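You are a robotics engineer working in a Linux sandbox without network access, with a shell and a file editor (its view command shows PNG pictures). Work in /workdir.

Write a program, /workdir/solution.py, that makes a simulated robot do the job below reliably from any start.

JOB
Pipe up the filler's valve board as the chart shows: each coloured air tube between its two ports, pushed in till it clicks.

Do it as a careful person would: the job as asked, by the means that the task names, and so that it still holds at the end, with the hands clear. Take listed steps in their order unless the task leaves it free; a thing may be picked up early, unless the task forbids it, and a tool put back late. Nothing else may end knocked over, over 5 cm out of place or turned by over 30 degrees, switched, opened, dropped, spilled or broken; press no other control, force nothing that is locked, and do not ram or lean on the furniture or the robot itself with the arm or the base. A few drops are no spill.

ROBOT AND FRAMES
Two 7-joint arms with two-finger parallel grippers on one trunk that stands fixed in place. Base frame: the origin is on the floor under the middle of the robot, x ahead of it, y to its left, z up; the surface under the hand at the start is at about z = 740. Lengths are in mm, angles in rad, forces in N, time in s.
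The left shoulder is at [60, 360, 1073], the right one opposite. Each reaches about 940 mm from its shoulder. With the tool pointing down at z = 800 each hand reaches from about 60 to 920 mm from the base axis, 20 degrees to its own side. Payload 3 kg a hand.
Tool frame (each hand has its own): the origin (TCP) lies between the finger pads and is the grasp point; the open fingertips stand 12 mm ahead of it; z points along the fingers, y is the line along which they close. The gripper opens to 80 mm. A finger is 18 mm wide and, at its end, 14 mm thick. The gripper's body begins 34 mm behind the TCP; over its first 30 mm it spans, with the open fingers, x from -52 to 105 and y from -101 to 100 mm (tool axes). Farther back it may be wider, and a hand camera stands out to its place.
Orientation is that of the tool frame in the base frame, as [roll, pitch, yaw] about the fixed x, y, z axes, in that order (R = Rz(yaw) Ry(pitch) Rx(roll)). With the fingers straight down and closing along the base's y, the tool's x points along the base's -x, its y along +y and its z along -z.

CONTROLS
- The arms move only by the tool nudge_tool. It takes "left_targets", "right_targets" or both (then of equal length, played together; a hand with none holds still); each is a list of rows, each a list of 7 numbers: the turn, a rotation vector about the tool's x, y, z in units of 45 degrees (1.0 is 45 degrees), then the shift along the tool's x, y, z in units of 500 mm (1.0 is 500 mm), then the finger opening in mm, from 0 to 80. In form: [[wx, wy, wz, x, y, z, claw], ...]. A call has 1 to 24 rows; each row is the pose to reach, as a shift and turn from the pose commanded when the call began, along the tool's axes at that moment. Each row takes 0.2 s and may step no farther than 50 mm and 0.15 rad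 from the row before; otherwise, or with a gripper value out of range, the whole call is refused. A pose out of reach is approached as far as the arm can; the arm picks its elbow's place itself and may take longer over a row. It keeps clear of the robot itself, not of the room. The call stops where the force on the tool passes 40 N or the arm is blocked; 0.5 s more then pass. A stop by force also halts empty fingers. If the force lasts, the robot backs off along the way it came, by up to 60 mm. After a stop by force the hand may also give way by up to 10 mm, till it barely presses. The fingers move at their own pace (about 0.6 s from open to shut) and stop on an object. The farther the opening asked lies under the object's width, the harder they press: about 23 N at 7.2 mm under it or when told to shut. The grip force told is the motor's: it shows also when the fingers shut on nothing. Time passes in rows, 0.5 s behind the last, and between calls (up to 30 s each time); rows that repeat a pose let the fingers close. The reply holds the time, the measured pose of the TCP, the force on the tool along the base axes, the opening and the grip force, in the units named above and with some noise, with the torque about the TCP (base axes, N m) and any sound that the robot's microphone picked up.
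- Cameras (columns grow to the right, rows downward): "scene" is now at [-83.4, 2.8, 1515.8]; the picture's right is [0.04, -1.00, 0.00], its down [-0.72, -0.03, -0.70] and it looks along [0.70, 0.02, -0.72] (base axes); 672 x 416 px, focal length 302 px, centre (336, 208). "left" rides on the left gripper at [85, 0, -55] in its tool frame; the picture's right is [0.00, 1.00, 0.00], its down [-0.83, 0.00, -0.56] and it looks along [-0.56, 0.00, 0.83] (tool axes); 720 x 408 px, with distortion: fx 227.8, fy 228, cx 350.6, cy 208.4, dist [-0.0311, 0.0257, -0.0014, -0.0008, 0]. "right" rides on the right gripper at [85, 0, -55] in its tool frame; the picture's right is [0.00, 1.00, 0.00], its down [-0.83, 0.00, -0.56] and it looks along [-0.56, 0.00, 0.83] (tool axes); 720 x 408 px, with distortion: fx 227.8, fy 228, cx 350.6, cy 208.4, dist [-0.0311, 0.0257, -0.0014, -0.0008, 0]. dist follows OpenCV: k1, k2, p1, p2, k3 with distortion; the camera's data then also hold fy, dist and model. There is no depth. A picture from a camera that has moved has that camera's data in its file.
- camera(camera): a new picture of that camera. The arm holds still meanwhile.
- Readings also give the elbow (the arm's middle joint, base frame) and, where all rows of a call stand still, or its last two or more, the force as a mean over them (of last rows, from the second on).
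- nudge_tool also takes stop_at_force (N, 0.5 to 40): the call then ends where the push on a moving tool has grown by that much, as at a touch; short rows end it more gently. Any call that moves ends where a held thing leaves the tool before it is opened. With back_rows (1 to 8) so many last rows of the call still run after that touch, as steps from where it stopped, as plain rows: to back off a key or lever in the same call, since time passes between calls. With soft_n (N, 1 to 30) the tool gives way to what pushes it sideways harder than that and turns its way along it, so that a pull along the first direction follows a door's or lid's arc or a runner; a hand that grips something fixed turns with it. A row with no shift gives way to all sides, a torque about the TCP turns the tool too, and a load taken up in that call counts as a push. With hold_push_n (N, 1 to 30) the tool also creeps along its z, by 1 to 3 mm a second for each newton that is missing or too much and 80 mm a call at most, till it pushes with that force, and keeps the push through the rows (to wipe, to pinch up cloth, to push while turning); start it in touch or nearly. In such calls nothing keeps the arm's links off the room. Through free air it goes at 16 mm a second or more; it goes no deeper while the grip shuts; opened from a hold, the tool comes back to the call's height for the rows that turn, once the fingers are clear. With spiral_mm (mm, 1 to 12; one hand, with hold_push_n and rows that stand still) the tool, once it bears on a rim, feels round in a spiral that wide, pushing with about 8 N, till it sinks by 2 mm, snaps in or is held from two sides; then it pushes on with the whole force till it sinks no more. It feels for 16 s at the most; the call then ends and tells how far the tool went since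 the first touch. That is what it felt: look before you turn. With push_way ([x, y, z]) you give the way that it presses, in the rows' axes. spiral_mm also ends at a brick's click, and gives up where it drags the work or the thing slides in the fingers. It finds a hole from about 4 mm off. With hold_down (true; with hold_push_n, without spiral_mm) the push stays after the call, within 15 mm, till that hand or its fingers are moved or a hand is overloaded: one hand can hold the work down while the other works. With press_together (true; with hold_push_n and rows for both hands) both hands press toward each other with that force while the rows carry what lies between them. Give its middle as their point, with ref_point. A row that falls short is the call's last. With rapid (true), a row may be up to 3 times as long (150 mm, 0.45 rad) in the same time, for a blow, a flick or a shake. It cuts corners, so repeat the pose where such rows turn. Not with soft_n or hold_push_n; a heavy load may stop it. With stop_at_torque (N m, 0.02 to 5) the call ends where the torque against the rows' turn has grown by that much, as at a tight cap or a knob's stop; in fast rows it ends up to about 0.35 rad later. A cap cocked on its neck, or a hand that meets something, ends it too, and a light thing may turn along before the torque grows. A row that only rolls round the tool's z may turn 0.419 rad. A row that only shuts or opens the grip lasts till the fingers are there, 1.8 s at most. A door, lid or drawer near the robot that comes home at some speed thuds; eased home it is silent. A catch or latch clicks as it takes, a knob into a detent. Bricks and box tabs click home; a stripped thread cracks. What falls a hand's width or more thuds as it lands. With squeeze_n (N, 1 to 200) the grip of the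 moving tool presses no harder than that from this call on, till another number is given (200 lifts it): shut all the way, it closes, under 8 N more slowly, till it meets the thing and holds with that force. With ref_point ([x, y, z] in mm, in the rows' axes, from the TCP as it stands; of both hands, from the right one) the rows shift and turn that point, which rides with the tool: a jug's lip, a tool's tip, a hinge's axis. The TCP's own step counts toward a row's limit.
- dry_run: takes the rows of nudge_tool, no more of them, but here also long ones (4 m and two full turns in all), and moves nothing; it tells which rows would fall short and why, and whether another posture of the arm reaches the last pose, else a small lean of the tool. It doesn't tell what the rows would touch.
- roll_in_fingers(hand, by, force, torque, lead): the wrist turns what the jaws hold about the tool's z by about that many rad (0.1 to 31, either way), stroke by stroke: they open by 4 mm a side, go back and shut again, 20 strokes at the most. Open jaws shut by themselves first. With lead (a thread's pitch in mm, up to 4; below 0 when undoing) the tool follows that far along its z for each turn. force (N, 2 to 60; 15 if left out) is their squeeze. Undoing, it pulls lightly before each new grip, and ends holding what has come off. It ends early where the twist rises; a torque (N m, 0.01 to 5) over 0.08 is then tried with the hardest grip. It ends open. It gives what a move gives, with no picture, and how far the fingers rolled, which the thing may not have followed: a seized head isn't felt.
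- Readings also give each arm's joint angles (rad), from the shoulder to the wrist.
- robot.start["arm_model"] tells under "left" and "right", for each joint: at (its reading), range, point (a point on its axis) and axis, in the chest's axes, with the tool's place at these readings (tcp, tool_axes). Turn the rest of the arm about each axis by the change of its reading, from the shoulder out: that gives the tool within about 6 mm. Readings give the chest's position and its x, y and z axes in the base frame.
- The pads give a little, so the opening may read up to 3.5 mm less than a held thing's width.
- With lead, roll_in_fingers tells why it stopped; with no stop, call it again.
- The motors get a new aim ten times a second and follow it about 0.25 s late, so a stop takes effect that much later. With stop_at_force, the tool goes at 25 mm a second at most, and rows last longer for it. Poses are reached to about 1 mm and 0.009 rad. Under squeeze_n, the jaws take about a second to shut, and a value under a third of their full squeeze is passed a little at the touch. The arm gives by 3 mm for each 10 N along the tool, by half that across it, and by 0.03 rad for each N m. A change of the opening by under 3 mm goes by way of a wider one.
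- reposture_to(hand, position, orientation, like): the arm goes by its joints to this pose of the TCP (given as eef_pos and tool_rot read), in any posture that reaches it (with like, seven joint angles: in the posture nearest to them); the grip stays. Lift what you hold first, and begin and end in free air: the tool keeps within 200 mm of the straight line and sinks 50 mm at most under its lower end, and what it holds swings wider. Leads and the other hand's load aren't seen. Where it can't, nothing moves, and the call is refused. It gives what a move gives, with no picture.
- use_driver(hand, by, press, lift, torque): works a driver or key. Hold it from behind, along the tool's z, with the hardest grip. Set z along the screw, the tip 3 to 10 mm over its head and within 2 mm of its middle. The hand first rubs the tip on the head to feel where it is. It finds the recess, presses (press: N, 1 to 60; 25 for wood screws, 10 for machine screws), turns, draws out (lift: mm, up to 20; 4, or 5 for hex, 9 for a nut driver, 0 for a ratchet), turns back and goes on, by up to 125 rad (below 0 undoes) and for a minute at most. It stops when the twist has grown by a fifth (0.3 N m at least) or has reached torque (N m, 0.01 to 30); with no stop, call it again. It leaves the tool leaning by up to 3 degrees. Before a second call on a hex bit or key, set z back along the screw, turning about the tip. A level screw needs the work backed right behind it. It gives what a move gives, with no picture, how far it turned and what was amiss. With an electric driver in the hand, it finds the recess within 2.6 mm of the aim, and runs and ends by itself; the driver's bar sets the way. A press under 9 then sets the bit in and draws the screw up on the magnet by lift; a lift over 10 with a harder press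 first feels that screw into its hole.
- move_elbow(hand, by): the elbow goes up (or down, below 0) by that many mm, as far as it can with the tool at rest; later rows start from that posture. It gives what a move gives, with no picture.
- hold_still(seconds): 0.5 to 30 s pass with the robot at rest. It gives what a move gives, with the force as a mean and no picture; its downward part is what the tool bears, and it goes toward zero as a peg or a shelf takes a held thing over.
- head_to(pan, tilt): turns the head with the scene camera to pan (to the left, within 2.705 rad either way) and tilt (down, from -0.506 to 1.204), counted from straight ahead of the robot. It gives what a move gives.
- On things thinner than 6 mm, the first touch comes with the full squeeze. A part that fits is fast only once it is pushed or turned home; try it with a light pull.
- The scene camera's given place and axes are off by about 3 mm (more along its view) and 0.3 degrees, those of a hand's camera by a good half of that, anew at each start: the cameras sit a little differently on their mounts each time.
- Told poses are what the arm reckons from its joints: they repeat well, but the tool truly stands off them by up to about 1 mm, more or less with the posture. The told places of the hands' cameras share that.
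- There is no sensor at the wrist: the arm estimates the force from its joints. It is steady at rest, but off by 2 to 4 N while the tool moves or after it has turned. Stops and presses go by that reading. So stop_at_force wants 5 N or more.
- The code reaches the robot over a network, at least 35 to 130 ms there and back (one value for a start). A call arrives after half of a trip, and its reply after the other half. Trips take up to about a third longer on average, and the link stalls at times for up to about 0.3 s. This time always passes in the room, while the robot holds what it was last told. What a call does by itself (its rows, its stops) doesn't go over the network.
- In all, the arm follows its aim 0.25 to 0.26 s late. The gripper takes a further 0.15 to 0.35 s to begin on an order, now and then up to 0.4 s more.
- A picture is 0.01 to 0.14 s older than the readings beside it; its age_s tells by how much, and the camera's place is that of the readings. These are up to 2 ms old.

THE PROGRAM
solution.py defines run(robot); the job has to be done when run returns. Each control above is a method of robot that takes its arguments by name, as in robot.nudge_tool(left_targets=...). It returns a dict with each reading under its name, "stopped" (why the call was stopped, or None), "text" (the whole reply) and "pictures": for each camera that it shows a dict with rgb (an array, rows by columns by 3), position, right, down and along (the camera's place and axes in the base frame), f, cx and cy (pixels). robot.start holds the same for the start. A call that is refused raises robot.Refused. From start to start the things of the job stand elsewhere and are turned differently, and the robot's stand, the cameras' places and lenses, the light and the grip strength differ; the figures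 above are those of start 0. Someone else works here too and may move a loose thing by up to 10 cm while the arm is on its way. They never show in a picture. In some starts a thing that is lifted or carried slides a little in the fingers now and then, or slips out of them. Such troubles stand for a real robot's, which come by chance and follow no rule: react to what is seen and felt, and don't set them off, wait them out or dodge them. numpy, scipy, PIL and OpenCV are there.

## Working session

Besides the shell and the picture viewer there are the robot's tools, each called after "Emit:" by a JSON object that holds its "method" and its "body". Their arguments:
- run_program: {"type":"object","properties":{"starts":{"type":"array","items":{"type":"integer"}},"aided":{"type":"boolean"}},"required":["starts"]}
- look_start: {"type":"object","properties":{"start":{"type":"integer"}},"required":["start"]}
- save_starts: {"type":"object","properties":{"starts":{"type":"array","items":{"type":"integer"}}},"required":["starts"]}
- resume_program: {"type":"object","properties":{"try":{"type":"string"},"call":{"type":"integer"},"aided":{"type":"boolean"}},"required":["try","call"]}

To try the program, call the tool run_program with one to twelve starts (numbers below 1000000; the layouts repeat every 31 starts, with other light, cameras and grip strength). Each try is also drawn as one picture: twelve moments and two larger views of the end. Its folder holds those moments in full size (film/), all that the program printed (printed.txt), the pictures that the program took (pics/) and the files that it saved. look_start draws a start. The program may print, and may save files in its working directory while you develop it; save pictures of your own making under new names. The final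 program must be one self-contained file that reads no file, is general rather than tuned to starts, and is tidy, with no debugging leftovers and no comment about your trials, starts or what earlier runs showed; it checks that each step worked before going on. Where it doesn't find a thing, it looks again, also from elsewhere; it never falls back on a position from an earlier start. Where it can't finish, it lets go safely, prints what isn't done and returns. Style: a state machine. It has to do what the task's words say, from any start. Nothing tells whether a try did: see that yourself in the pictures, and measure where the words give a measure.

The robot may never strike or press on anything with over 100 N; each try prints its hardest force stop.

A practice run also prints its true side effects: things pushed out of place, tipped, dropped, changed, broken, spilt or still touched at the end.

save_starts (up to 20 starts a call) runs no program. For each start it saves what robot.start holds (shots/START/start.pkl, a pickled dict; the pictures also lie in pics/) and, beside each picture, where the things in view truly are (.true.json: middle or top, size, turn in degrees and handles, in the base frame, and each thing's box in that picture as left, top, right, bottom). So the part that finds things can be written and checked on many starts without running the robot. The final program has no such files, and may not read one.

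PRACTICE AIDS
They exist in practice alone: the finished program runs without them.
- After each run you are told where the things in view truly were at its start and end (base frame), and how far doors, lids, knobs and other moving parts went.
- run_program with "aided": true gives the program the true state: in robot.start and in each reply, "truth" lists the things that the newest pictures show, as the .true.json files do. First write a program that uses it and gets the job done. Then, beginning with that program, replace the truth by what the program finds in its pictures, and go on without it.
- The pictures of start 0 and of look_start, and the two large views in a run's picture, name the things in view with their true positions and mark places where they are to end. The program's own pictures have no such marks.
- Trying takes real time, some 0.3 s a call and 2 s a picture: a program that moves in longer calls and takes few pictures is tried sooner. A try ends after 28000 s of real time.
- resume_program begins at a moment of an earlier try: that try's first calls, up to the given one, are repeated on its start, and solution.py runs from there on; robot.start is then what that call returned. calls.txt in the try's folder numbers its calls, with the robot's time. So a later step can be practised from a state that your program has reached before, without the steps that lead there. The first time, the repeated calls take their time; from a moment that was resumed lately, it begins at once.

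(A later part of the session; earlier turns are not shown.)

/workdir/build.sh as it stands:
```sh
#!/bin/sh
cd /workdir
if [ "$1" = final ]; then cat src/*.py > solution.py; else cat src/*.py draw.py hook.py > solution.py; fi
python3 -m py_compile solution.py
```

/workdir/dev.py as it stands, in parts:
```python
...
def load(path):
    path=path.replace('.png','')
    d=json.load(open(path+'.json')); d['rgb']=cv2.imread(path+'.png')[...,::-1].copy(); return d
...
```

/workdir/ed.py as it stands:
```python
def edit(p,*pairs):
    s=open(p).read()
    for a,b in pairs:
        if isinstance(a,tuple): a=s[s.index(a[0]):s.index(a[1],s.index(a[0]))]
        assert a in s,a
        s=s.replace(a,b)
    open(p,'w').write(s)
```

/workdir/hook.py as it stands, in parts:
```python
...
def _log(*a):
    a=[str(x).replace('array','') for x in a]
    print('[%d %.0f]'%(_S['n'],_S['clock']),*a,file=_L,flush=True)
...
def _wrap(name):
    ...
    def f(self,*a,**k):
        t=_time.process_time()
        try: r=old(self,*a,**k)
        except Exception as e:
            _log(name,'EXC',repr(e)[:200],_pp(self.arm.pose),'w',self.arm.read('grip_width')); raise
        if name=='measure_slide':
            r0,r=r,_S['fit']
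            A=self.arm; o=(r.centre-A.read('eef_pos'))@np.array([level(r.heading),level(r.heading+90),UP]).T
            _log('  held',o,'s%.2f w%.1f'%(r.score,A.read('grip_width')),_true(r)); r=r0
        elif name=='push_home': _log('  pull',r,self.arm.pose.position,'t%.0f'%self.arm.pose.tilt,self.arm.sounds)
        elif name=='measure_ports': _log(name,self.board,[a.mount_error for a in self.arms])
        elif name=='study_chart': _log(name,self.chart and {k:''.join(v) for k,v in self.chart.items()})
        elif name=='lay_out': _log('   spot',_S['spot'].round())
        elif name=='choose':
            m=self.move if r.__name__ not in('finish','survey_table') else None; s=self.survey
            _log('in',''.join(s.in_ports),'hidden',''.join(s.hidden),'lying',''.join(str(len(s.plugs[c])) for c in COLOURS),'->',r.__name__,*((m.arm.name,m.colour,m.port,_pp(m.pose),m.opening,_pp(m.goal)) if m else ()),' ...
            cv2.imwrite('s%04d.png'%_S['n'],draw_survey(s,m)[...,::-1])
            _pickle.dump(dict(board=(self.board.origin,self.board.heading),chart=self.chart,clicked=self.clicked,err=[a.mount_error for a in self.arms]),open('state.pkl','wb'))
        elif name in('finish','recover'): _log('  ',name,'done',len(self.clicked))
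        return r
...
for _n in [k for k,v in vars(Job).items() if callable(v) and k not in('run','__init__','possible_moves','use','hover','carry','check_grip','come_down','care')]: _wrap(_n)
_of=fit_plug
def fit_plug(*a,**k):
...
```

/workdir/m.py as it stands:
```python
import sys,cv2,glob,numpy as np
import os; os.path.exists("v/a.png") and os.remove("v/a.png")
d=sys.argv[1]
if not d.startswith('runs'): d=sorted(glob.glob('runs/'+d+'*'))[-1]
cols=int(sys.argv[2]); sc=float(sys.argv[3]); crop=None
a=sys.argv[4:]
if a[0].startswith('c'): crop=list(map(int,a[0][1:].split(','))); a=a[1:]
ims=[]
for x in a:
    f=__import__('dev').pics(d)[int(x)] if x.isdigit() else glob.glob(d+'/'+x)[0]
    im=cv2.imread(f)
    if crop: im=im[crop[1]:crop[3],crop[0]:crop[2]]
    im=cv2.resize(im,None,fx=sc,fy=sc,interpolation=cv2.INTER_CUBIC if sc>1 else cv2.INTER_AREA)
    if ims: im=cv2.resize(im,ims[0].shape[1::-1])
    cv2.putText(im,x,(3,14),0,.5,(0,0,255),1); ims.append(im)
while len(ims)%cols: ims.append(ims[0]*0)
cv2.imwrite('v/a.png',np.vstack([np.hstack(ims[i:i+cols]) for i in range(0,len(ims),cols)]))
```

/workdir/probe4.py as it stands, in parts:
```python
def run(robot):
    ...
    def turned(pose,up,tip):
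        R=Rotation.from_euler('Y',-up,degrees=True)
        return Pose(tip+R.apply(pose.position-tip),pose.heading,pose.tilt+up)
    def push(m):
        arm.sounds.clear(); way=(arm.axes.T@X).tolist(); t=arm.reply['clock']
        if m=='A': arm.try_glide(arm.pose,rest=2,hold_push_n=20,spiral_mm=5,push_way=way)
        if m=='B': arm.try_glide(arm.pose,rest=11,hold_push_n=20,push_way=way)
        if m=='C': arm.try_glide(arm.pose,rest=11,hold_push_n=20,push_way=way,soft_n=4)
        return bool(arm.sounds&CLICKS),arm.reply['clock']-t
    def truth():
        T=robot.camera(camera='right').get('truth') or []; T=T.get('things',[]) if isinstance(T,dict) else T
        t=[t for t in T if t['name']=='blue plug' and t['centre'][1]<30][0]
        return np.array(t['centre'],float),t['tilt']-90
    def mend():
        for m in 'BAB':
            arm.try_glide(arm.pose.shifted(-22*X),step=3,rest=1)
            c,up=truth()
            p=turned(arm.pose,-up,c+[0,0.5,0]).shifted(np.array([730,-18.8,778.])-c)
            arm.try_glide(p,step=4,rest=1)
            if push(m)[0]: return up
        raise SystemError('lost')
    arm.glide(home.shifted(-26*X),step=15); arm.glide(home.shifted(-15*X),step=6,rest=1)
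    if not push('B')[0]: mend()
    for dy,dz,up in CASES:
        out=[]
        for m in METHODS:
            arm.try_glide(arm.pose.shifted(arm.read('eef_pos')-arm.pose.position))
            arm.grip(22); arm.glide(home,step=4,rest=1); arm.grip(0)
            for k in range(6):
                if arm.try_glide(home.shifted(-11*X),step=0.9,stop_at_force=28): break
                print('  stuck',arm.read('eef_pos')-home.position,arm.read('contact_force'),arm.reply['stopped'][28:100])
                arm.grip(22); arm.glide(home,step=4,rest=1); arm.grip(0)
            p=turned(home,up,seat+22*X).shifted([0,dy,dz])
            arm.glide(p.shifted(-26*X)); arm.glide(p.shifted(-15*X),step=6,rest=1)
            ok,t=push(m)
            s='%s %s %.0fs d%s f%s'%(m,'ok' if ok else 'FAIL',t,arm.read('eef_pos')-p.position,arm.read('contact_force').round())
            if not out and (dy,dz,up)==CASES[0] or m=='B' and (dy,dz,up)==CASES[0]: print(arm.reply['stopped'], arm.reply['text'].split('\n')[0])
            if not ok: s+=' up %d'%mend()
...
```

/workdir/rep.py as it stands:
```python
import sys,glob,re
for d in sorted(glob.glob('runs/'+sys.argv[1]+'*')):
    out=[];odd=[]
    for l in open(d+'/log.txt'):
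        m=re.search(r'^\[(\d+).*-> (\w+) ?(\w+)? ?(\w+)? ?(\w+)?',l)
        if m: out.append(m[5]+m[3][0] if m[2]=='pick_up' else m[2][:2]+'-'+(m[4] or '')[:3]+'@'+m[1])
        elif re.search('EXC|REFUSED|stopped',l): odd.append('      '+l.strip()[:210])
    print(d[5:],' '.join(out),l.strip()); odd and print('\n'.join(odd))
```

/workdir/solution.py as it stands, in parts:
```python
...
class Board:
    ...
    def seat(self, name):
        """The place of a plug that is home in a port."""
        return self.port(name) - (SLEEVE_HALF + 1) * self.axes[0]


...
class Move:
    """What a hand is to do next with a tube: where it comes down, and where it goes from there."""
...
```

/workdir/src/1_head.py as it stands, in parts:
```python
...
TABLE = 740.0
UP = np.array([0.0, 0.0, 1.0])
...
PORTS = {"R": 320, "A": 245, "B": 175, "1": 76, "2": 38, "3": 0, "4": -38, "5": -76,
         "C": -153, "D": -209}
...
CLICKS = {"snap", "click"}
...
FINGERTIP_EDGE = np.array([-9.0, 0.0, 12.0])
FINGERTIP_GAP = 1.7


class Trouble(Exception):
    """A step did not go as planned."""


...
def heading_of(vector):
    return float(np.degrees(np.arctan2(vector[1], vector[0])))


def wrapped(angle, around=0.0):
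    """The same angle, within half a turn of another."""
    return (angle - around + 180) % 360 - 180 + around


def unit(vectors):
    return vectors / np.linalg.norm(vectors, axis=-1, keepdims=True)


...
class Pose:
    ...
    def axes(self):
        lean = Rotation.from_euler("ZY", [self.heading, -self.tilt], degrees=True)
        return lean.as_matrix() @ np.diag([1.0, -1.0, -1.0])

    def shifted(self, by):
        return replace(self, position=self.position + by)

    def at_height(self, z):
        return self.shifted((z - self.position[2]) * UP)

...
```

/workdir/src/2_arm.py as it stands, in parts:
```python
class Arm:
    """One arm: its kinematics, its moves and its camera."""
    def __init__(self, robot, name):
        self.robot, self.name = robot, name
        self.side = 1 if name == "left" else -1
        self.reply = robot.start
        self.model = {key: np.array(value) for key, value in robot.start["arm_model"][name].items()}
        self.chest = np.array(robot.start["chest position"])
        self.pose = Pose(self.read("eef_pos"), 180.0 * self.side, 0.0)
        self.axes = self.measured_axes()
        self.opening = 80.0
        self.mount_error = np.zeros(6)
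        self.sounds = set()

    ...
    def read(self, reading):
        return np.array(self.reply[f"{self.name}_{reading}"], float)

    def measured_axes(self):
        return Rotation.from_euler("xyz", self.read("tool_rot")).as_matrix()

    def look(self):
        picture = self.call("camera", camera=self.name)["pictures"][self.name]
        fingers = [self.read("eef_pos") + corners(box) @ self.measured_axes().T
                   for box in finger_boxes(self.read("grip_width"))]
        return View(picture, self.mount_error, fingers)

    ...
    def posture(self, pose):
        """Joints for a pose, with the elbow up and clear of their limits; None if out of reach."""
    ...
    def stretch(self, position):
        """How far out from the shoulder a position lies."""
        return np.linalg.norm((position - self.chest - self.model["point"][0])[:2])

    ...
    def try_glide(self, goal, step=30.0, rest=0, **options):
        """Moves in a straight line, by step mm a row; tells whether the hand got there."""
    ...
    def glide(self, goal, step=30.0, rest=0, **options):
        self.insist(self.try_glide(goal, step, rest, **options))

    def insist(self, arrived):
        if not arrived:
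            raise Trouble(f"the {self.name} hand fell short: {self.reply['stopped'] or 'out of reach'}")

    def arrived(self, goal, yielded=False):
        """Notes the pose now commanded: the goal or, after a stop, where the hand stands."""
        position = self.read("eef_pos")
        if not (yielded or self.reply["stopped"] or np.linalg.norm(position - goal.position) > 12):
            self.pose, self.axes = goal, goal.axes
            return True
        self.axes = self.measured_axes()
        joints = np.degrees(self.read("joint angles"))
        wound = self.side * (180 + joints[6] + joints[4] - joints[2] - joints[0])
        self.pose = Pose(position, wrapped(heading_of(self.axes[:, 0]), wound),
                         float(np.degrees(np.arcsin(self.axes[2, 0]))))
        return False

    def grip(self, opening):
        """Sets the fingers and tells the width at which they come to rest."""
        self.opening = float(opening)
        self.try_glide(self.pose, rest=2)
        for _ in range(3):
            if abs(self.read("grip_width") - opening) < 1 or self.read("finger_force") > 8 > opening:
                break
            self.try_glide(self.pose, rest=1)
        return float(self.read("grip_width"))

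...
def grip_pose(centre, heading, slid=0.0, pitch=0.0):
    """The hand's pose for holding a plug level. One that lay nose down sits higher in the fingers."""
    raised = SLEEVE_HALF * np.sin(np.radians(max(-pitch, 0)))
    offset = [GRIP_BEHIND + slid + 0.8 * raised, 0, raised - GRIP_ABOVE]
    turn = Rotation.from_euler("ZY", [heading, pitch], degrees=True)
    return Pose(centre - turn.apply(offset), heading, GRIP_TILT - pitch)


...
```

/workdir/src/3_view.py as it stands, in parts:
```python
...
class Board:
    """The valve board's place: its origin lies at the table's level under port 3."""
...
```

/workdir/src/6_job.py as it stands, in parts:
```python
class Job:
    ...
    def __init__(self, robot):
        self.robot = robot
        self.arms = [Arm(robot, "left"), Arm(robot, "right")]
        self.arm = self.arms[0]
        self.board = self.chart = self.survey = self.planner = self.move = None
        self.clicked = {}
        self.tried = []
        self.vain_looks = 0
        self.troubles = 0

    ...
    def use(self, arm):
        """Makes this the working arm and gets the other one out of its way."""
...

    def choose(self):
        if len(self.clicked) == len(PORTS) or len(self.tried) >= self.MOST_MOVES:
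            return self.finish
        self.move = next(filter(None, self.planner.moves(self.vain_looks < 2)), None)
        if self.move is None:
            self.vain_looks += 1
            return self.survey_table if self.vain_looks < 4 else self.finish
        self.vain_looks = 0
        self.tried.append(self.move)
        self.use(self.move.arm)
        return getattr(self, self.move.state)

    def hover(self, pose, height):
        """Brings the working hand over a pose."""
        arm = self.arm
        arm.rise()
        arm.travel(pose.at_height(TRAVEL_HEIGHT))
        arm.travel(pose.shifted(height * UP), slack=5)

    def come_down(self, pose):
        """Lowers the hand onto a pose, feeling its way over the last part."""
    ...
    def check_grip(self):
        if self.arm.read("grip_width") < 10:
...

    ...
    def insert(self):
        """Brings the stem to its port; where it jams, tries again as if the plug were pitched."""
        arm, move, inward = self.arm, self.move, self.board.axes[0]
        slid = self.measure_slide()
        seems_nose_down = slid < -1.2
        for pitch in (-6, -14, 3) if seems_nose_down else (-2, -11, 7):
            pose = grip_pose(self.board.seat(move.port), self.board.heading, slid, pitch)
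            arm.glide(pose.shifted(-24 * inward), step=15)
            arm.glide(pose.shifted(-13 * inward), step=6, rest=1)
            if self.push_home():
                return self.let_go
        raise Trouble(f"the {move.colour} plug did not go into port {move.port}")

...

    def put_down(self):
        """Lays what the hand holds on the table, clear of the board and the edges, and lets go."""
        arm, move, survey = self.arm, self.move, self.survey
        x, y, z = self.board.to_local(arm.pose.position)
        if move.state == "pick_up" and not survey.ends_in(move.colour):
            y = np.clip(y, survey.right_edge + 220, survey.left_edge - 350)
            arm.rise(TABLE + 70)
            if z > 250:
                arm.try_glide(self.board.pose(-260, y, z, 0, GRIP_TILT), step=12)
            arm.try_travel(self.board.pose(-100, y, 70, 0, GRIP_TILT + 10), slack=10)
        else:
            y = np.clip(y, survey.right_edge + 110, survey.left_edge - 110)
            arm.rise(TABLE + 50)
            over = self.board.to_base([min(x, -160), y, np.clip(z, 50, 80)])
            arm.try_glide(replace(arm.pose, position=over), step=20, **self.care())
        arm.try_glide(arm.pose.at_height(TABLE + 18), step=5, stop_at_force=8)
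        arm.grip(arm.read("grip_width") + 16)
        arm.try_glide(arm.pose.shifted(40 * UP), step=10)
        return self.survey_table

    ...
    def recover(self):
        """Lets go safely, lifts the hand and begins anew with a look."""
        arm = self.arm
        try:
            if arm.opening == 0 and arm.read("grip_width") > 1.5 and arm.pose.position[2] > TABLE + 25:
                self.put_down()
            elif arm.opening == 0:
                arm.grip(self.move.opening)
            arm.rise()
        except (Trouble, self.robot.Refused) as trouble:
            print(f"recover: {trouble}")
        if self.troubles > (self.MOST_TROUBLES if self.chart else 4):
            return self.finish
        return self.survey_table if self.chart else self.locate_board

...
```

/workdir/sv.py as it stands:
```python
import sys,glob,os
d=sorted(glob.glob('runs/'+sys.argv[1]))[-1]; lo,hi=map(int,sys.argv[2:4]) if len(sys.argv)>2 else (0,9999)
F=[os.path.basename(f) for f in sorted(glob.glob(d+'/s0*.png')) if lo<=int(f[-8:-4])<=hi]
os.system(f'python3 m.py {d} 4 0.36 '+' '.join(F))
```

```bash
cd /workdir && python3 - <<'EOF'
from ed import edit
edit('src/6_job.py',
("        self.clicked = {}\n        self.tried","        self.clicked = {}\n        self.pressed = set()\n        self.tried"),
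(("    def choose(self):","        self.move = next(filter"),'''    def choose(self):
        if len(self.clicked) == len(PORTS):
            return self.press_again if len(self.pressed) < len(PORTS) else self.finish
        if len(self.tried) >= self.MOST_MOVES:
            return self.finish
        self.pressed.clear()
'''),
(("            if self.push_home():","    def put_down(self):"),'''            if self.push_home(pose):
                self.clicked[move.port] = move.colour
                self.press_and_let_go()
                return self.survey_table
        raise Trouble(f"the {move.colour} plug did not go into port {move.port}")

    def push_home(self, home):
        """Tells whether a pushed plug clicks and withstands a light pull; if not, draws it back."""
        arm, inward = self.arm, self.board.axes[0]
        self.check_grip()
        arm.sounds -= CLICKS
        way = (arm.axes.T @ inward).tolist()
        arm.try_glide(arm.pose, rest=2, hold_push_n=20, spiral_mm=5, push_way=way)
        in_line = home.shifted((arm.pose.position - home.position) @ inward * inward)
        for rock in (0, 3, -3):
            if not arm.sounds & CLICKS:
                arm.try_glide(in_line.shifted(FIRM_PUSH * inward + rock * UP), step=1.5, rest=1)
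        if arm.sounds & CLICKS and arm.lean(-LIGHT_PULL * inward) < 0.7 * LIGHT_PULL:
            return True
        self.check_grip()
        arm.glide(in_line.shifted(-18 * inward), step=2)
        return False

    def press_and_let_go(self):
        """Presses the held plug up to the stop in its port, eases off and lifts the opened hand."""
        arm, inward = self.arm, self.board.axes[0]
        for _ in range(3):
            if arm.lean(FIRM_PUSH * inward) < 2:
                break
        arm.lean(1.0 * inward)
        arm.grip(PORT_OPENING)
        arm.glide(arm.pose.shifted(30 * UP - 3 * inward), step=10)

    def press_again(self):
        """Presses the next plug home once more, since later work may have tugged at its tube."""
        port = next(port for port in PORTS if port not in self.pressed)
        self.pressed.add(port)
        pose = grip_pose(self.board.seat(port), self.board.heading, slid=2.0)
        arm = self.use(min(self.arms, key=lambda arm: arm.stretch(pose.position)))
        self.move = Move("press_again", arm, self.clicked[port], pose, PORT_OPENING, port)
        arm.grip(PORT_OPENING)
        self.hover(pose, 50)
        self.come_down(pose)
        if arm.grip(0) < 10:
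            raise Trouble(f"the {self.clicked.pop(port)} plug has left port {port}")
        self.press_and_let_go()
        return self.press_again if len(self.pressed) < len(PORTS) else self.survey_table

'''),
('''            if arm.opening == 0 and arm.read("grip_width") > 1.5 and arm.pose.position[2] > TABLE + 25:
''','''            holding = arm.opening == 0 and arm.read("grip_width") > 1.5
            if holding and self.move.port not in self.clicked and arm.pose.position[2] > TABLE + 25:
'''))
edit('src/1_head.py',("FINGERTIP_GAP = 1.7\n",'''FINGERTIP_GAP = 1.7
PORT_OPENING = 24

# The arm is springy: aiming this far past a plug that stands firm loads it with about 20 and 7 N.
FIRM_PUSH, LIGHT_PULL = 8.0, 2.7
'''))
edit('src/2_arm.py',("    def insist(self, arrived):",'''    def lean(self, by):
        """Aims this far from where the hand stands, and tells how far it went that way."""
        start = self.read("eef_pos")
        self.try_glide(replace(self.pose, position=start + by), step=2, rest=1)
        return (self.read("eef_pos") - start) @ unit(by)

    def insist(self, arrived):'''))
s=open('probe4.py').read()
a=s.index("    def push(m):"); b=s.index("    def truth():")
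s=s[:a]+'''    ol=Arm.lean; LL=[]
    def nl(self,by):
        r=ol(self,by); LL.append('%.1f/%.0f'%(r,self.read('contact_force')[0])); return r
    Arm.lean=nl
    oc=Arm.call
    def nc(self,c,**k):
        r=oc(self,c,**k)
        if r.get('stopped') and 'hold_push_n' not in k: LL.append('STOP'+r['stopped'][50:85])
        if 'heard: snap' in r['text']: LL.append('snap' if 'hold_push_n' in k else 'rocksnap')
        return r
    Arm.call=nc
    def push(p):
        t=arm.reply['clock']; LL.clear()
        ok=job.push_home(p)
        t=arm.reply['clock']-t
        if ok: job.press_and_let_go()
        return ok,t
'''+s[b:]
a=s.index("    def mend():")
s=s[:a]+'''    def mend():
        for m in 'BAB':
            c,up=truth()
            p=turned(arm.pose,-up,c+[0,0.5,0]).shifted(np.array([730,-18.8,778.])-c)
            arm.try_glide(p,step=4,rest=1)
            if push(p.shifted(16*X))[0]: return up
        raise SystemError('lost')
    job.move=Move('pick_up',arm,'blue',None,32,'1')
    arm.glide(home.shifted(-26*X),step=15); arm.glide(home.shifted(-15*X),step=6,rest=1)
    if not push(home)[0]: mend()
    print(LL,truth())
    for dy,dz,up in CASES:
        # the plug is gripped pitched by `up`, the hand then comes in its usual attitude
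        g=turned(home,-up,seat-3*X)
        arm.glide(g,step=8,rest=1); arm.grip(0)
        arm.glide(g.shifted(-12*X),step=2)
        p=home.shifted([0,dy,dz])
        arm.glide(p.shifted(-26*X)); arm.glide(p.shifted(-15*X),step=6,rest=1)
        ok,t=push(p)
        s='%s %.0fs %s'%('ok' if ok else 'FAIL',t,' '.join(LL))
        if not ok: s+=' up %d'%mend()
        print((dy,dz,up),s,*truth(),flush=True)
CASES=[(0,0,0),(0,0,7),(0,0,-7),(0,-2.5,7),(0,2.5,-7),(0,0,11),(0,0,-11),(0,-3,12),(0,3,-12),(1.5,1.5,-9),(0,3,0),(0,-3,0),(3,0,0),(0,3,-16)]
'''
open('probe5.py','w').write(s)
EOF
cat src/*.py probe5.py > solution.py
```

```text
(no output)
```

Emit:
{"method": "resume_program", "body": {"try": "021_start216", "call": 493, "aided": true}}

```text
start 216: the program ran to its end; ended at 1211 s after 184 calls; force stops 0; side effects: none; picture: runs/030_start216/film.png
truly, at the start (base frame, mm): blue air tube middle [525.0, 26.0, 745.0]; blue plug middle [532.0, 255.0, 747.0], turned 178.0 degrees; blue plug middle [565.0, -197.0, 747.0], turned 23.0 degrees; orange air tube middle [523.0, -130.0, 743.0]; orange plug middle [549.0, 99.0, 747.0], turned -4.0 degrees; orange plug middle [490.0, -359.0, 747.0], turned 174.0 degrees; yellow air tube middle [677.0, 51.0, 746.0]; yellow plug middle [623.0, 233.0, 747.0], turned -166.0 degrees; yellow plug middle [746.0, -127.0, 749.0], turned 10.0 degrees; green air tube middle [731.0, -166.0, 745.0]; green plug middle [752.0, 33.0, 748.0], turned 173.0 degrees; green plug middle [738.0, -366.0, 747.0], turned 7.0 degrees; black air tube middle [719.0, -40.0, 744.0]; black plug middle [698.0, 129.0, 747.0], turned -178.0 degrees; black plug middle [757.0, -206.0, 747.0], turned 15.0 degrees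; cylinder middle [613.0, -440.0, 781.0], turned 90.0 degrees
truly, at the end (base frame, mm): blue air tube middle [640.0, 103.0, 757.0]; blue plug middle [745.0, 225.0, 777.0], turned 51.0 degrees; blue plug middle [746.0, -19.0, 779.0], turned 49.0 degrees; orange air tube middle [532.0, -158.0, 753.0]; orange plug middle [337.0, -279.0, 748.0], turned 124.0 degrees; orange plug middle [745.0, -95.0, 778.0], turned -90.0 degrees; yellow air tube middle [650.0, 8.0, 758.0]; yellow plug middle [744.0, 80.0, 778.0], turned 89.0 degrees; yellow plug middle [744.0, -57.0, 778.0], turned 90.0 degrees; green air tube middle [405.0, 8.0, 744.0]; green plug middle [478.0, 190.0, 747.0], turned 142.0 degrees; green plug middle [383.0, -190.0, 747.0], turned 2.0 degrees; black air tube middle [351.0, 72.0, 746.0]; black plug middle [231.0, -50.0, 747.0], turned -47.0 degrees; black plug middle [465.0, 199.0, 747.0], turned 137.0 degrees; chart middle [937.0, -42.0, 873.0], turned -90.0 degrees
['snap', '0.0/6', '0.4/-25', '-0.1/-5'] (array([746., -19., 778.]), 0)
(0, 0, 0) ok 14s snap 0.0/6 0.5/-24 -0.1/-5 [746. -19. 778.] 0
(0, 0, 7) ok 16s snap 0.1/7 0.7/-24 -0.1/-7 [746. -19. 778.] 0
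(0, 0, -7) ok 6s snap 0.0/5 0.9/-24 -0.0/-6 [746. -19. 778.] -1
(0, -2.5, 7) ok 6s snap 0.1/5 0.4/-26 -0.1/-4 [745. -19. 777.] 3
(0, 2.5, -7) ok 22s rocksnap 0.3/1 0.6/-30 -0.1/-12 [746. -19. 777.] 2
(0, 0, 11) ok 6s snap 0.1/5 0.3/-26 -0.1/-3 [745. -19. 777.] 4
(0, 0, -11) ok 10s rocksnap 0.0/7 0.3/-25 -0.3/-3 [746. -19. 778.] -1
(0, -3, 12) ok 18s snap 0.4/10 1.2/-18 0.0/-3 [746. -19. 778.] 1
(0, 3, -12) ok 13s rocksnap 0.1/6 0.3/-25 -0.0/-6 [745. -19. 779.] -2
(1.5, 1.5, -9) ok 13s rocksnap 0.1/6 0.2/-26 -0.0/-3 [745. -19. 779.] -2
(0, 3, 0) ok 6s snap 0.0/5 1.2/-24 0.0/-4 [746. -19. 778.] 0
(0, -3, 0) ok 6s snap 0.1/6 0.3/-26 -0.1/-4 [746. -19. 777.] 2
(3, 0, 0) ok 5s snap 0.1/4 0.2/-26 -0.1/-4 [746. -19. 778.] 1
(0, 3, -16) ok 18s rocksnap 0.0/8 1.4/-22 -0.0/-6 [746. -19. 779.] -2
```

```bash
cd /workdir && python3 - <<'EOF'
from ed import edit
edit('src/2_arm.py',
('''        self.pose = Pose(self.read("eef_pos"), 180.0 * self.side, 0.0)
        self.axes = self.measured_axes()
''','''        self.pose, self.axes = self.measured_pose(), self.measured_axes()
'''),
("    def look(self):",'''    def measured_pose(self):
        """Where the hand stands, with its heading counted the way the wrist is wound."""
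        ahead, joints = self.measured_axes()[:, 0], np.degrees(self.read("joint angles"))
        wound = self.side * (180 + joints[6] + joints[4] - joints[2] - joints[0])
        return Pose(self.read("eef_pos"), wrapped(heading_of(ahead), wound),
                    float(np.degrees(np.arcsin(ahead[2]))))

    def look(self):'''),
(('''        position = self.read("eef_pos")
        if not (yielded''',"    def grip(self"),'''        if yielded or self.reply["stopped"] or np.linalg.norm(self.read("eef_pos") - goal.position) > 12:
            self.pose, self.axes = self.measured_pose(), self.measured_axes()
            return False
        self.pose, self.axes = goal, goal.axes
        return True

'''))
edit('hook.py',("        elif name=='measure_ports'","        elif name=='press_again': _log('  pressed',self.move.port,self.arm.name)\n        elif name=='measure_ports'"),
("_of=fit_plug","""_olean=Arm.lean
def _nlean(self,by):
    r=_olean(self,by)
    if np.linalg.norm(by)>2: _log('    lean %.1f f%.0f'%(r,self.read('contact_force')[0]))
    return r
Arm.lean=_nlean
_of=fit_plug"""))
EOF
./build.sh final; python3 - <<'EOF'
import pickle,glob,sys,numpy as np
sys.path.insert(0,'/workdir'); import solution as S
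B=pickle.load(open('/workdir/boards.pkl','rb'))
bad=0;H=[]
for k in range(31):
    class R: start=pickle.load(open(f'/workdir/shots/{k}/start.pkl','rb'))
    arms=[S.Arm(R,'left'),S.Arm(R,'right')]; H.append([(a.pose.heading,a.pose.tilt) for a in arms])
    b=S.Board(np.array([*np.ravel(B[k])[:2],740.]),0.)
    for p in S.PORTS:
        pose=S.grip_pose(b.seat(p),0,2.); a=min(arms,key=lambda a:a.stretch(pose.position))
        for q in (pose,pose.shifted(50*S.UP),pose.at_height(S.TRAVEL_HEIGHT)):
            if a.posture(q) is None: bad+=1; print(k,p,a.name,q)
print(bad,np.min(H,0),np.max(H,0))
EOF
./build.sh
```

```text
Traceback (most recent call last):
  File "<stdin>", line 8, in <module>
    return asanyarray(a).ravel(order=order)
           ~~~~~~~~~~^^^
ValueError: setting an array element with a sequence. The requested array has an inhomogeneous shape after 1 dimensions. The detected shape was (2,) + inhomogeneous part.
```

Emit:
{"method": "run_program", "body": {"starts": [217,221,226,231,236,241,247]}}

```text
start 217: the program ran to its end; ended at 1044 s after 668 calls; force stops 0; side effects: none; picture: runs/031_start217/film.png
truly, at the start (base frame, mm): blue air tube middle [469.0, -11.0, 743.0]; blue plug middle [482.0, 219.0, 747.0], turned 176.0 degrees; blue plug middle [457.0, -241.0, 747.0], turned -2.0 degrees; orange air tube middle [583.0, 18.0, 743.0]; orange plug middle [569.0, 248.0, 747.0], turned 4.0 degrees; orange plug middle [597.0, -212.0, 747.0], turned -175.0 degrees; yellow air tube middle [646.0, 96.0, 744.0]; yellow plug middle [678.0, 283.0, 747.0], turned 168.0 degrees; yellow plug middle [640.0, -94.0, 747.0], turned 6.0 degrees; green air tube middle [699.0, -44.0, 744.0]; green plug middle [685.0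, 156.0, 747.0], turned 9.0 degrees; green plug middle [694.0, -244.0, 747.0], turned 177.0 degrees; black air tube middle [727.0, 121.0, 744.0]; black plug middle [735.0, 291.0, 748.0], turned 168.0 degrees; black plug middle [723.0, -50.0, 748.0], turned 153.0 degrees; check valve middle [547.0, -340.0, 763.0], turned 90.0 degrees
truly, at the end (base frame, mm): blue air tube middle [639.0, 201.0, 760.0]; blue plug middle [746.0, 81.0, 778.0], turned 85.0 degrees; blue plug middle [746.0, 325.0, 778.0], turned 103.0 degrees; orange air tube middle [640.0, 126.0, 757.0]; orange plug middle [746.0, 5.0, 778.0], turned 79.0 degrees; orange plug middle [746.0, 250.0, 778.0], turned 92.0 degrees; yellow air tube middle [650.0, 113.0, 760.0]; yellow plug middle [746.0, 180.0, 778.0], turned 90.0 degrees; yellow plug middle [746.0, 43.0, 778.0], turned 90.0 degrees; green air tube middle [646.0, -120.0, 761.0]; green plug middle [746.0, -33.0, 778.0], turned -90.0 degrees; green plug middle [746.0, -203.0, 778.0], turned -90.0 degrees; black air tube middle [655.0, -108.0, 763.0]; black plug middle [746.0, -71.0, 778.0], turned -29.0 degrees; black plug middle [746.0, -147.0, 778.0], turned 118.0 degrees; check valve middle [547.0, -460.0, 763.0], turned 90.0 degrees
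All ten plugs clicked home.

start 221: the program ran to its end; ended at 1057 s after 652 calls; force stops 0; side effects: none; picture: runs/031_start221/film.png
truly, at the start (base frame, mm): blue air tube middle [497.0, 93.0, 743.0]; blue plug middle [491.0, 324.0, 747.0], turned -179.0 degrees; blue plug middle [505.0, -137.0, 747.0], turned 2.0 degrees; orange air tube middle [581.0, 69.0, 743.0]; orange plug middle [605.0, 299.0, 747.0], turned -6.0 degrees; orange plug middle [554.0, -160.0, 747.0], turned 173.0 degrees; yellow air tube middle [587.0, -64.0, 744.0]; yellow plug middle [600.0, 126.0, 747.0], turned -4.0 degrees; yellow plug middle [572.0, -254.0, 747.0], turned 175.0 degrees; green air tube middle [719.0, -51.0, 744.0]; green plug middle [730.0, 149.0, 747.0], turned -176.0 degrees; green plug middle [697.0, -250.0, 747.0], turned -3.0 degrees; black air tube middle [692.0, 42.0, 745.0]; black plug middle [660.0, 209.0, 747.0], turned -172.0 degrees; black plug middle [749.0, -119.0, 748.0], turned 22.0 degrees; cylinder middle [613.0, -390.0, 781.0], turned 90.0 degrees
truly, at the end (base frame, mm): blue air tube middle [639.0, 153.0, 760.0]; blue plug middle [746.0, 31.0, 778.0], turned -84.0 degrees; blue plug middle [746.0, 275.0, 778.0], turned -105.0 degrees; orange air tube middle [639.0, 78.0, 758.0]; orange plug middle [746.0, 200.0, 778.0], turned -87.0 degrees; orange plug middle [746.0, -45.0, 778.0], turned -97.0 degrees; yellow air tube middle [649.0, 64.0, 760.0]; yellow plug middle [746.0, 130.0, 778.0], turned -83.0 degrees; yellow plug middle [746.0, -7.0, 778.0], turned -92.0 degrees; green air tube middle [648.0, -166.0, 759.0]; green plug middle [746.0, -253.0, 777.0], turned -90.0 degrees; green plug middle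 [746.0, -83.0, 778.0], turned -90.0 degrees; black air tube middle [656.0, -162.0, 765.0]; black plug middle [746.0, -121.0, 778.0], turned 92.0 degrees; black plug middle [746.0, -197.0, 778.0], turned 90.0 degrees; check valve middle [547.0, -450.0, 763.0], turned 90.0 degrees
All ten plugs clicked home.

start 226: the program ran to its end; ended at 1114 s after 653 calls; force stops 0; side effects: none; picture: runs/031_start226/film.png
truly, at the start (base frame, mm): blue air tube middle [494.0, 3.0, 743.0]; blue plug middle [526.0, 232.0, 747.0], turned 172.0 degrees; blue plug middle [464.0, -225.0, 747.0], turned -7.0 degrees; orange air tube middle [559.0, 53.0, 743.0]; orange plug middle [562.0, 284.0, 747.0], turned 0.0 degrees; orange plug middle [554.0, -177.0, 747.0], turned 178.0 degrees; yellow air tube middle [688.0, 120.0, 744.0]; yellow plug middle [645.0, 305.0, 747.0], turned 33.0 degrees; yellow plug middle [741.0, -63.0, 748.0], turned -58.0 degrees; green air tube middle [732.0, -139.0, 744.0]; green plug middle [734.0, 61.0, 747.0], turned -1.0 degrees; green plug middle [749.0, -339.0, 747.0], turned -171.0 degrees; black air tube middle [681.0, -44.0, 745.0]; black plug middle [697.0, 126.0, 748.0], turned 175.0 degrees; black plug middle [677.0, -215.0, 748.0], turned -1.0 degrees; cylinder middle [613.0, -390.0, 781.0], turned 90.0 degrees
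truly, at the end (base frame, mm): blue air tube middle [639.0, 152.0, 757.0]; blue plug middle [746.0, 275.0, 777.0], turned -79.0 degrees; blue plug middle [746.0, 31.0, 778.0], turned -118.0 degrees; orange air tube middle [639.0, 79.0, 759.0]; orange plug middle [746.0, 200.0, 778.0], turned 58.0 degrees; orange plug middle [746.0, -45.0, 778.0], turned -93.0 degrees; yellow air tube middle [649.0, 63.0, 761.0]; yellow plug middle [746.0, 130.0, 778.0], turned 88.0 degrees; yellow plug middle [746.0, -7.0, 778.0], turned 91.0 degrees; green air tube middle [647.0, -167.0, 759.0]; green plug middle [746.0, -83.0, 778.0], turned 80.0 degrees; green plug middle [746.0, -253.0, 778.0], turned 105.0 degrees; black air tube middle [655.0, -157.0, 763.0]; black plug middle [746.0, -197.0, 778.0], turned 84.0 degrees; black plug middle [746.0, -121.0, 778.0], turned -117.0 degrees; check valve middle [547.0, -450.0, 763.0], turned 90.0 degrees
All ten plugs clicked home.

start 231: the program ran to its end; ended at 964 s after 595 calls; force stops 0; side effects: none; picture: runs/031_start231/film.png
truly, at the start (base frame, mm): blue air tube middle [500.0, 8.0, 743.0]; blue plug middle [513.0, 239.0, 747.0], turned 176.0 degrees; blue plug middle [488.0, -222.0, 747.0], turned -3.0 degrees; orange air tube middle [539.0, 99.0, 743.0]; orange plug middle [514.0, 329.0, 747.0], turned 7.0 degrees; orange plug middle [562.0, -130.0, 747.0], turned -175.0 degrees; yellow air tube middle [625.0, 96.0, 744.0]; yellow plug middle [633.0, 287.0, 747.0], turned -2.0 degrees; yellow plug middle [615.0, -94.0, 747.0], turned 177.0 degrees; green air tube middle [644.0, -69.0, 744.0]; green plug middle [637.0, 131.0, 747.0], turned -178.0 degrees; green plug middle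 [653.0, -270.0, 747.0], turned 3.0 degrees; black air tube middle [717.0, 51.0, 744.0]; black plug middle [715.0, 222.0, 747.0], turned -180.0 degrees; black plug middle [721.0, -119.0, 747.0], turned 2.0 degrees; check valve middle [547.0, -340.0, 763.0], turned 90.0 degrees
truly, at the end (base frame, mm): blue air tube middle [639.0, 201.0, 760.0]; blue plug middle [746.0, 81.0, 778.0], turned -72.0 degrees; blue plug middle [746.0, 325.0, 778.0], turned 95.0 degrees; orange air tube middle [640.0, 126.0, 757.0]; orange plug middle [746.0, 5.0, 778.0], turned -90.0 degrees; orange plug middle [746.0, 250.0, 778.0], turned -108.0 degrees; yellow air tube middle [649.0, 112.0, 758.0]; yellow plug middle [745.0, 43.0, 777.0], turned -70.0 degrees; yellow plug middle [746.0, 180.0, 778.0], turned -96.0 degrees; green air tube middle [647.0, -117.0, 759.0]; green plug middle [746.0, -33.0, 778.0], turned 86.0 degrees; green plug middle [746.0, -203.0, 778.0], turned 96.0 degrees; black air tube middle [656.0, -107.0, 763.0]; black plug middle [746.0, -71.0, 778.0], turned -86.0 degrees; black plug middle [746.0, -147.0, 778.0], turned -127.0 degrees; check valve middle [547.0, -460.0, 763.0], turned 90.0 degrees
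All ten plugs clicked home.

start 236: the program ran to its end; ended at 1101 s after 657 calls; force stops 0; side effects: none; picture: runs/031_start236/film.png
truly, at the start (base frame, mm): blue air tube middle [476.0, -60.0, 743.0]; blue plug middle [434.0, 167.0, 747.0], turned -170.0 degrees; blue plug middle [521.0, -286.0, 747.0], turned 12.0 degrees; orange air tube middle [574.0, -30.0, 743.0]; orange plug middle [569.0, 200.0, 747.0], turned 2.0 degrees; orange plug middle [578.0, -261.0, 747.0], turned -179.0 degrees; yellow air tube middle [614.0, 32.0, 744.0]; yellow plug middle [613.0, 223.0, 747.0], turned 3.0 degrees; yellow plug middle [615.0, -159.0, 747.0], turned 178.0 degrees; green air tube middle [702.0, -81.0, 744.0]; green plug middle [728.0, 118.0, 747.0], turned 171.0 degrees; green plug middle [673.0, -279.0, 747.0], turned -8.0 degrees; black air tube middle [672.0, 86.0, 744.0]; black plug middle [714.0, 250.0, 747.0], turned 175.0 degrees; black plug middle [598.0, -66.0, 748.0], turned -40.0 degrees; check valve middle [547.0, -390.0, 763.0], turned 90.0 degrees
truly, at the end (base frame, mm): blue air tube middle [639.0, 152.0, 759.0]; blue plug middle [746.0, 31.0, 778.0], turned -68.0 degrees; blue plug middle [746.0, 275.0, 778.0], turned 95.0 degrees; orange air tube middle [639.0, 77.0, 758.0]; orange plug middle [746.0, 200.0, 778.0], turned -72.0 degrees; orange plug middle [746.0, -45.0, 778.0], turned -94.0 degrees; yellow air tube middle [649.0, 63.0, 759.0]; yellow plug middle [746.0, 130.0, 778.0], turned -65.0 degrees; yellow plug middle [746.0, -7.0, 778.0], turned 99.0 degrees; green air tube middle [648.0, -167.0, 759.0]; green plug middle [746.0, -253.0, 778.0], turned -89.0 degrees; green plug middle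 [746.0, -83.0, 778.0], turned -90.0 degrees; black air tube middle [656.0, -158.0, 761.0]; black plug middle [746.0, -121.0, 778.0], turned -96.0 degrees; black plug middle [746.0, -197.0, 778.0], turned -92.0 degrees; check valve middle [547.0, -450.0, 763.0], turned 90.0 degrees
All ten plugs clicked home.

start 241: the program ran to its end; ended at 1047 s after 642 calls; force stops 0; side effects: none; picture: runs/031_start241/film.png
truly, at the start (base frame, mm): blue air tube middle [473.0, -26.0, 743.0]; blue plug middle [495.0, 204.0, 747.0], turned 174.0 degrees; blue plug middle [452.0, -256.0, 747.0], turned -5.0 degrees; orange air tube middle [569.0, -86.0, 743.0]; orange plug middle [565.0, 145.0, 747.0], turned 2.0 degrees; orange plug middle [572.0, -317.0, 747.0], turned -180.0 degrees; yellow air tube middle [677.0, 111.0, 744.0]; yellow plug middle [664.0, 300.0, 747.0], turned -169.0 degrees; yellow plug middle [655.0, -77.0, 747.0], turned -13.0 degrees; green air tube middle [634.0, 34.0, 744.0]; green plug middle [624.0, 234.0, 747.0], turned -177.0 degrees; green plug middle [646.0, -167.0, 747.0], turned 5.0 degrees; black air tube middle [732.0, -54.0, 744.0]; black plug middle [723.0, 117.0, 747.0], turned -176.0 degrees; black plug middle [737.0, -225.0, 747.0], turned 2.0 degrees; cylinder middle [613.0, -390.0, 781.0], turned 90.0 degrees
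truly, at the end (base frame, mm): blue air tube middle [639.0, 152.0, 760.0]; blue plug middle [746.0, 31.0, 778.0], turned -78.0 degrees; blue plug middle [746.0, 275.0, 778.0], turned 95.0 degrees; orange air tube middle [640.0, 77.0, 758.0]; orange plug middle [746.0, 200.0, 778.0], turned -68.0 degrees; orange plug middle [746.0, -45.0, 778.0], turned -94.0 degrees; yellow air tube middle [650.0, 60.0, 760.0]; yellow plug middle [746.0, 130.0, 778.0], turned 90.0 degrees; yellow plug middle [746.0, -7.0, 778.0], turned 90.0 degrees; green air tube middle [648.0, -166.0, 758.0]; green plug middle [746.0, -83.0, 778.0], turned 89.0 degrees; green plug middle [746.0, -253.0, 778.0], turned 92.0 degrees; black air tube middle [657.0, -152.0, 759.0]; black plug middle [746.0, -121.0, 777.0], turned 3.0 degrees; black plug middle [746.0, -197.0, 778.0], turned 96.0 degrees; check valve middle [547.0, -450.0, 763.0], turned 90.0 degrees
All ten plugs clicked home.

start 247: the program ran to its end; ended at 808 s after 525 calls; force stops 0; side effects: wj black tube a on the floor; picture: runs/031_start247/film.png
truly, at the start (base frame, mm): blue air tube middle [525.0, 26.0, 745.0]; blue plug middle [532.0, 256.0, 747.0], turned 178.0 degrees; blue plug middle [565.0, -197.0, 747.0], turned 23.0 degrees; orange air tube middle [523.0, -130.0, 743.0]; orange plug middle [549.0, 99.0, 747.0], turned -4.0 degrees; orange plug middle [490.0, -358.0, 747.0], turned 174.0 degrees; yellow air tube middle [677.0, 51.0, 746.0]; yellow plug middle [623.0, 234.0, 747.0], turned -166.0 degrees; yellow plug middle [746.0, -126.0, 749.0], turned 10.0 degrees; green air tube middle [731.0, -166.0, 745.0]; green plug middle [752.0, 33.0, 748.0], turned 173.0 degrees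; green plug middle [738.0, -366.0, 747.0], turned 7.0 degrees; black air tube middle [719.0, -40.0, 744.0]; black plug middle [698.0, 129.0, 747.0], turned -178.0 degrees; black plug middle [757.0, -206.0, 747.0], turned 15.0 degrees; cylinder middle [613.0, -440.0, 781.0], turned 90.0 degrees
truly, at the end (base frame, mm): blue air tube middle [640.0, 104.0, 762.0]; blue plug middle [746.0, 225.0, 778.0], turned 90.0 degrees; blue plug middle [746.0, -19.0, 778.0], turned 90.0 degrees; orange air tube middle [640.0, 28.0, 758.0]; orange plug middle [746.0, 150.0, 778.0], turned -73.0 degrees; orange plug middle [746.0, -95.0, 778.0], turned -89.0 degrees; yellow air tube middle [651.0, 8.0, 759.0]; yellow plug middle [746.0, 80.0, 778.0], turned 89.0 degrees; yellow plug middle [746.0, -57.0, 778.0], turned 91.0 degrees; green air tube middle [647.0, -217.0, 759.0]; green plug middle [746.0, -303.0, 778.0], turned 78.0 degrees; green plug middle [746.0, -133.0, 778.0], turned -110.0 degrees; check valve middle [547.0, -440.0, 763.0], turned 90.0 degrees; check valve middle [547.0, -500.0, 763.0], turned 90.0 degrees; cylinder middle [613.0, -440.0, 781.0], turned 90.0 degrees; check valve middle [547.0, -560.0, 763.0], turned 90.0 degrees
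Not done: black into port 5, black into port C
```

```bash
cd /workdir && mkdir -p keep/v6 && cp src/*.py keep/v6/; python3 rep.py 031; grep -v "lean\|pressed" runs/031_start247/log.txt | cut -c1-200 | head -40; python3 sv.py 031_start247 0 170
```

```text
031_start217 sh-yel@43 ra-gre@68 ra-bla@89 sh-gre@113 5l Cr 4l Dr 2l Bl sh-ora@356 3l Al 1l Rl pr-blu@530 fi-0@666 [668 1044]    finish done 10
031_start221 ra-gre@43 sh-ora@63 sh-yel@87 ra-bla@111 sh-gre@131 5l Cr 4r Dr 2r Bl Al 3r 1l Rl pr-blu@514 fi-0@650 [652 1057]    finish done 10
031_start226 ra-bla@43 ra-yel@63 sh-bla@83 sh-yel@107 ra-gre@131 4r Dr 1r Rl 2r Bl Al 3r 5r Cr pr-bla@515 fi-0@651 [653 1114]    finish done 10
031_start231 sh-yel@43 ra-bla@68 5r Cr 4l Dr 2l Bl 3l Al 1l Rl pr-blu@457 fi-0@593 [595 964]    finish done 10
      [253 429]    nudge_tool stopped: row 3 (left hand): it sank and bears again, or is held from two sides [] [(([739.4,  43.1, 784.2]), ([2.4, 0.2, 0.2]))]
      [254 431]    nudge_tool stopped:  ['heard: snap'] [(([741.2,  43. , 783.9]), ([-15.8,   4.6,   2.8]))]
031_start236 ra-gre@43 sh-gre@64 sh-bla@88 4r Dr 5r Cr sh-yel@258 Bl 2r Al 3r 1l sh-blu@462 Rl pr-blu@519 fi-0@655 [657 1101]    finish done 10
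031_start241 sh-gre@43 ra-yel@67 sh-yel@88 ra-bla@112 5r Cr Bl 2r 4r Dr Al 3r 1l Rl pr-blu@504 fi-0@640 [642 1047]    finish done 10
      [192 331]    nudge_tool stopped:  ['heard: snap'] [(([ 744.6, -198. ,  786.5]), ([-24.3,   5.4,  10.8]))]
031_start247 ra-gre@44 sh-yel@65 ra-bla@89 sh-bla@109 Bl 2r su-0@205 su-0@213 Al sh-ora@260 3r su-0@319 su-0@327 Rl 1r su-0@408 su-0@416 4r Dr su-0@499 su-0@507 su-0@515 fi-0@523 [525 808]    finish done 8
      [149 244]    nudge_tool stopped:  ['heard: thud, thud'] [(([ 564.4,   92.7, 1047.4]), ([-1.7, -0.6, -0.7]))]
[28 37] measure_ports Board(origin=([758.4, -94.9, 740.1]), heading=np.float64(0.09992829756240225)) [([ 0.3,  0.4,  0.2, -0.1, -0.2,  0.2]), ([ 2.3, -0.7,  3.8, -0. , -0.1, -0.4])]
[33 48] study_chart {'orange': 'A3', 'yellow': 'B2', 'blue': 'R1', 'green': '4D', 'black': '5C'}
[44 64] in  hidden  lying 22222 -> rake right green None [ 740. -282.  756.] h0 t25 0 [ 644. -282.  756.] h0 t15 cpu 0.4
[65 103] in  hidden  lying 22222 -> shift left yellow None [634. 184. 754.] h107 t0 18 [430.  67. 754.] h107 t0 cpu 0.3
[89 143] in  hidden  lying 22222 -> rake left black None [708.  85. 756.] h0 t25 0 [639.  85. 756.] h0 t18 cpu 0.2
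[109 179] in  hidden  lying 22222 -> shift left black None [632.  75. 754.] h115 t0 18 [413. -45. 754.] h115 t0 cpu 0.3
[133 218] in  hidden  lying 22222 -> pick_up left yellow B [387. 111. 756.] h110 t20 32  cpu 0.3
[149 244]    nudge_tool stopped:  ['heard: thud, thud'] [(([ 564.4,   92.7, 1047.4]), ([-1.7, -0.6, -0.7]))]
[150 246]    spot [366. 113. 748.]
[151 246]   held [ 3.8 -0.1 -8.3] s0.69 w13.9 
[154 252]    snap
[155 254]   pull True [739.3  79.6 786.2] t21 {'snap', 'thud'}
[170 279] in B hidden  lying 21220 -> pick_up right yellow 2 [373. 104. 756.] h-192 t20 32  cpu 0.0
[185 301]   held [ 3.9 -0.4 -8.3] s0.71 w13.6 
[188 308]    snap
[189 309]   pull True [738.5 -56.5 786.2] t21 {'snap'}
[205 333] in B2 hidden  lying 20220 -> survey_table cpu 0.1
[213 341] in B2 hidden  lying 20220 -> survey_table cpu 0.1
[222 353] in B2 hidden  lying 20220 -> pick_up left orange A [541.  95. 756.] h86 t20 32  cpu 0.2
[239 382]    spot [370. -89. 748.]
[240 382]   held [ 4.2  0.1 -8.3] s0.74 w13.6 
[243 389]    snap
[244 390]   pull True [739.5 149.4 786.2] t21 {'snap'}
[260 418] in B2A hidden  lying 10220 -> shift right orange None [447. -77. 754.] h-125 t0 18 [413. -12. 754.] h-145 t0 cpu 0.1
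[285 458] in B2A hidden  lying 10220 -> pick_up right orange 3 [357. -51. 756.] h-147 t20 32  cpu 0.0
[299 477]   held [ 3.9 -0.6 -8.3] s0.79 w13.9 
[302 484]    snap
[303 485]   pull True [738.8 -94.3 786.6] t21 {'snap'}
[319 509] in B2A3 hidden  lying 00220 -> survey_table cpu 0.1
[327 516] in B2A3 hidden  lying 00220 -> survey_table cpu 0.1
[336 528] in B2A3 hidden  lying 00220 -> pick_up left blue R [489. 254. 756.] h96 t20 32  cpu 0.2
[353 558]    spot [ 507. -115.  748.]
[354 558]   held [ 5.2 -0.  -8.3] s0.60 w13.6 
[357 564]    snap
[358 566]   pull True [739.9 224.5 786.4] t21 {'snap'}
[374 592] in B2A3R hidden  lying 00120 -> pick_up right blue 1 [ 498. -102.  756.] h-102 t20 32  cpu 0.0
[388 610]   held [ 3.9 -0.1 -8.3] s0.61 w13.9 
[391 617]    snap
[392 618]   pull True [739.6 -18.4 786.4] t21 {'snap'}
[408 642] in B2A3R1 hidden  lying 00020 -> survey_table cpu 0.1
```

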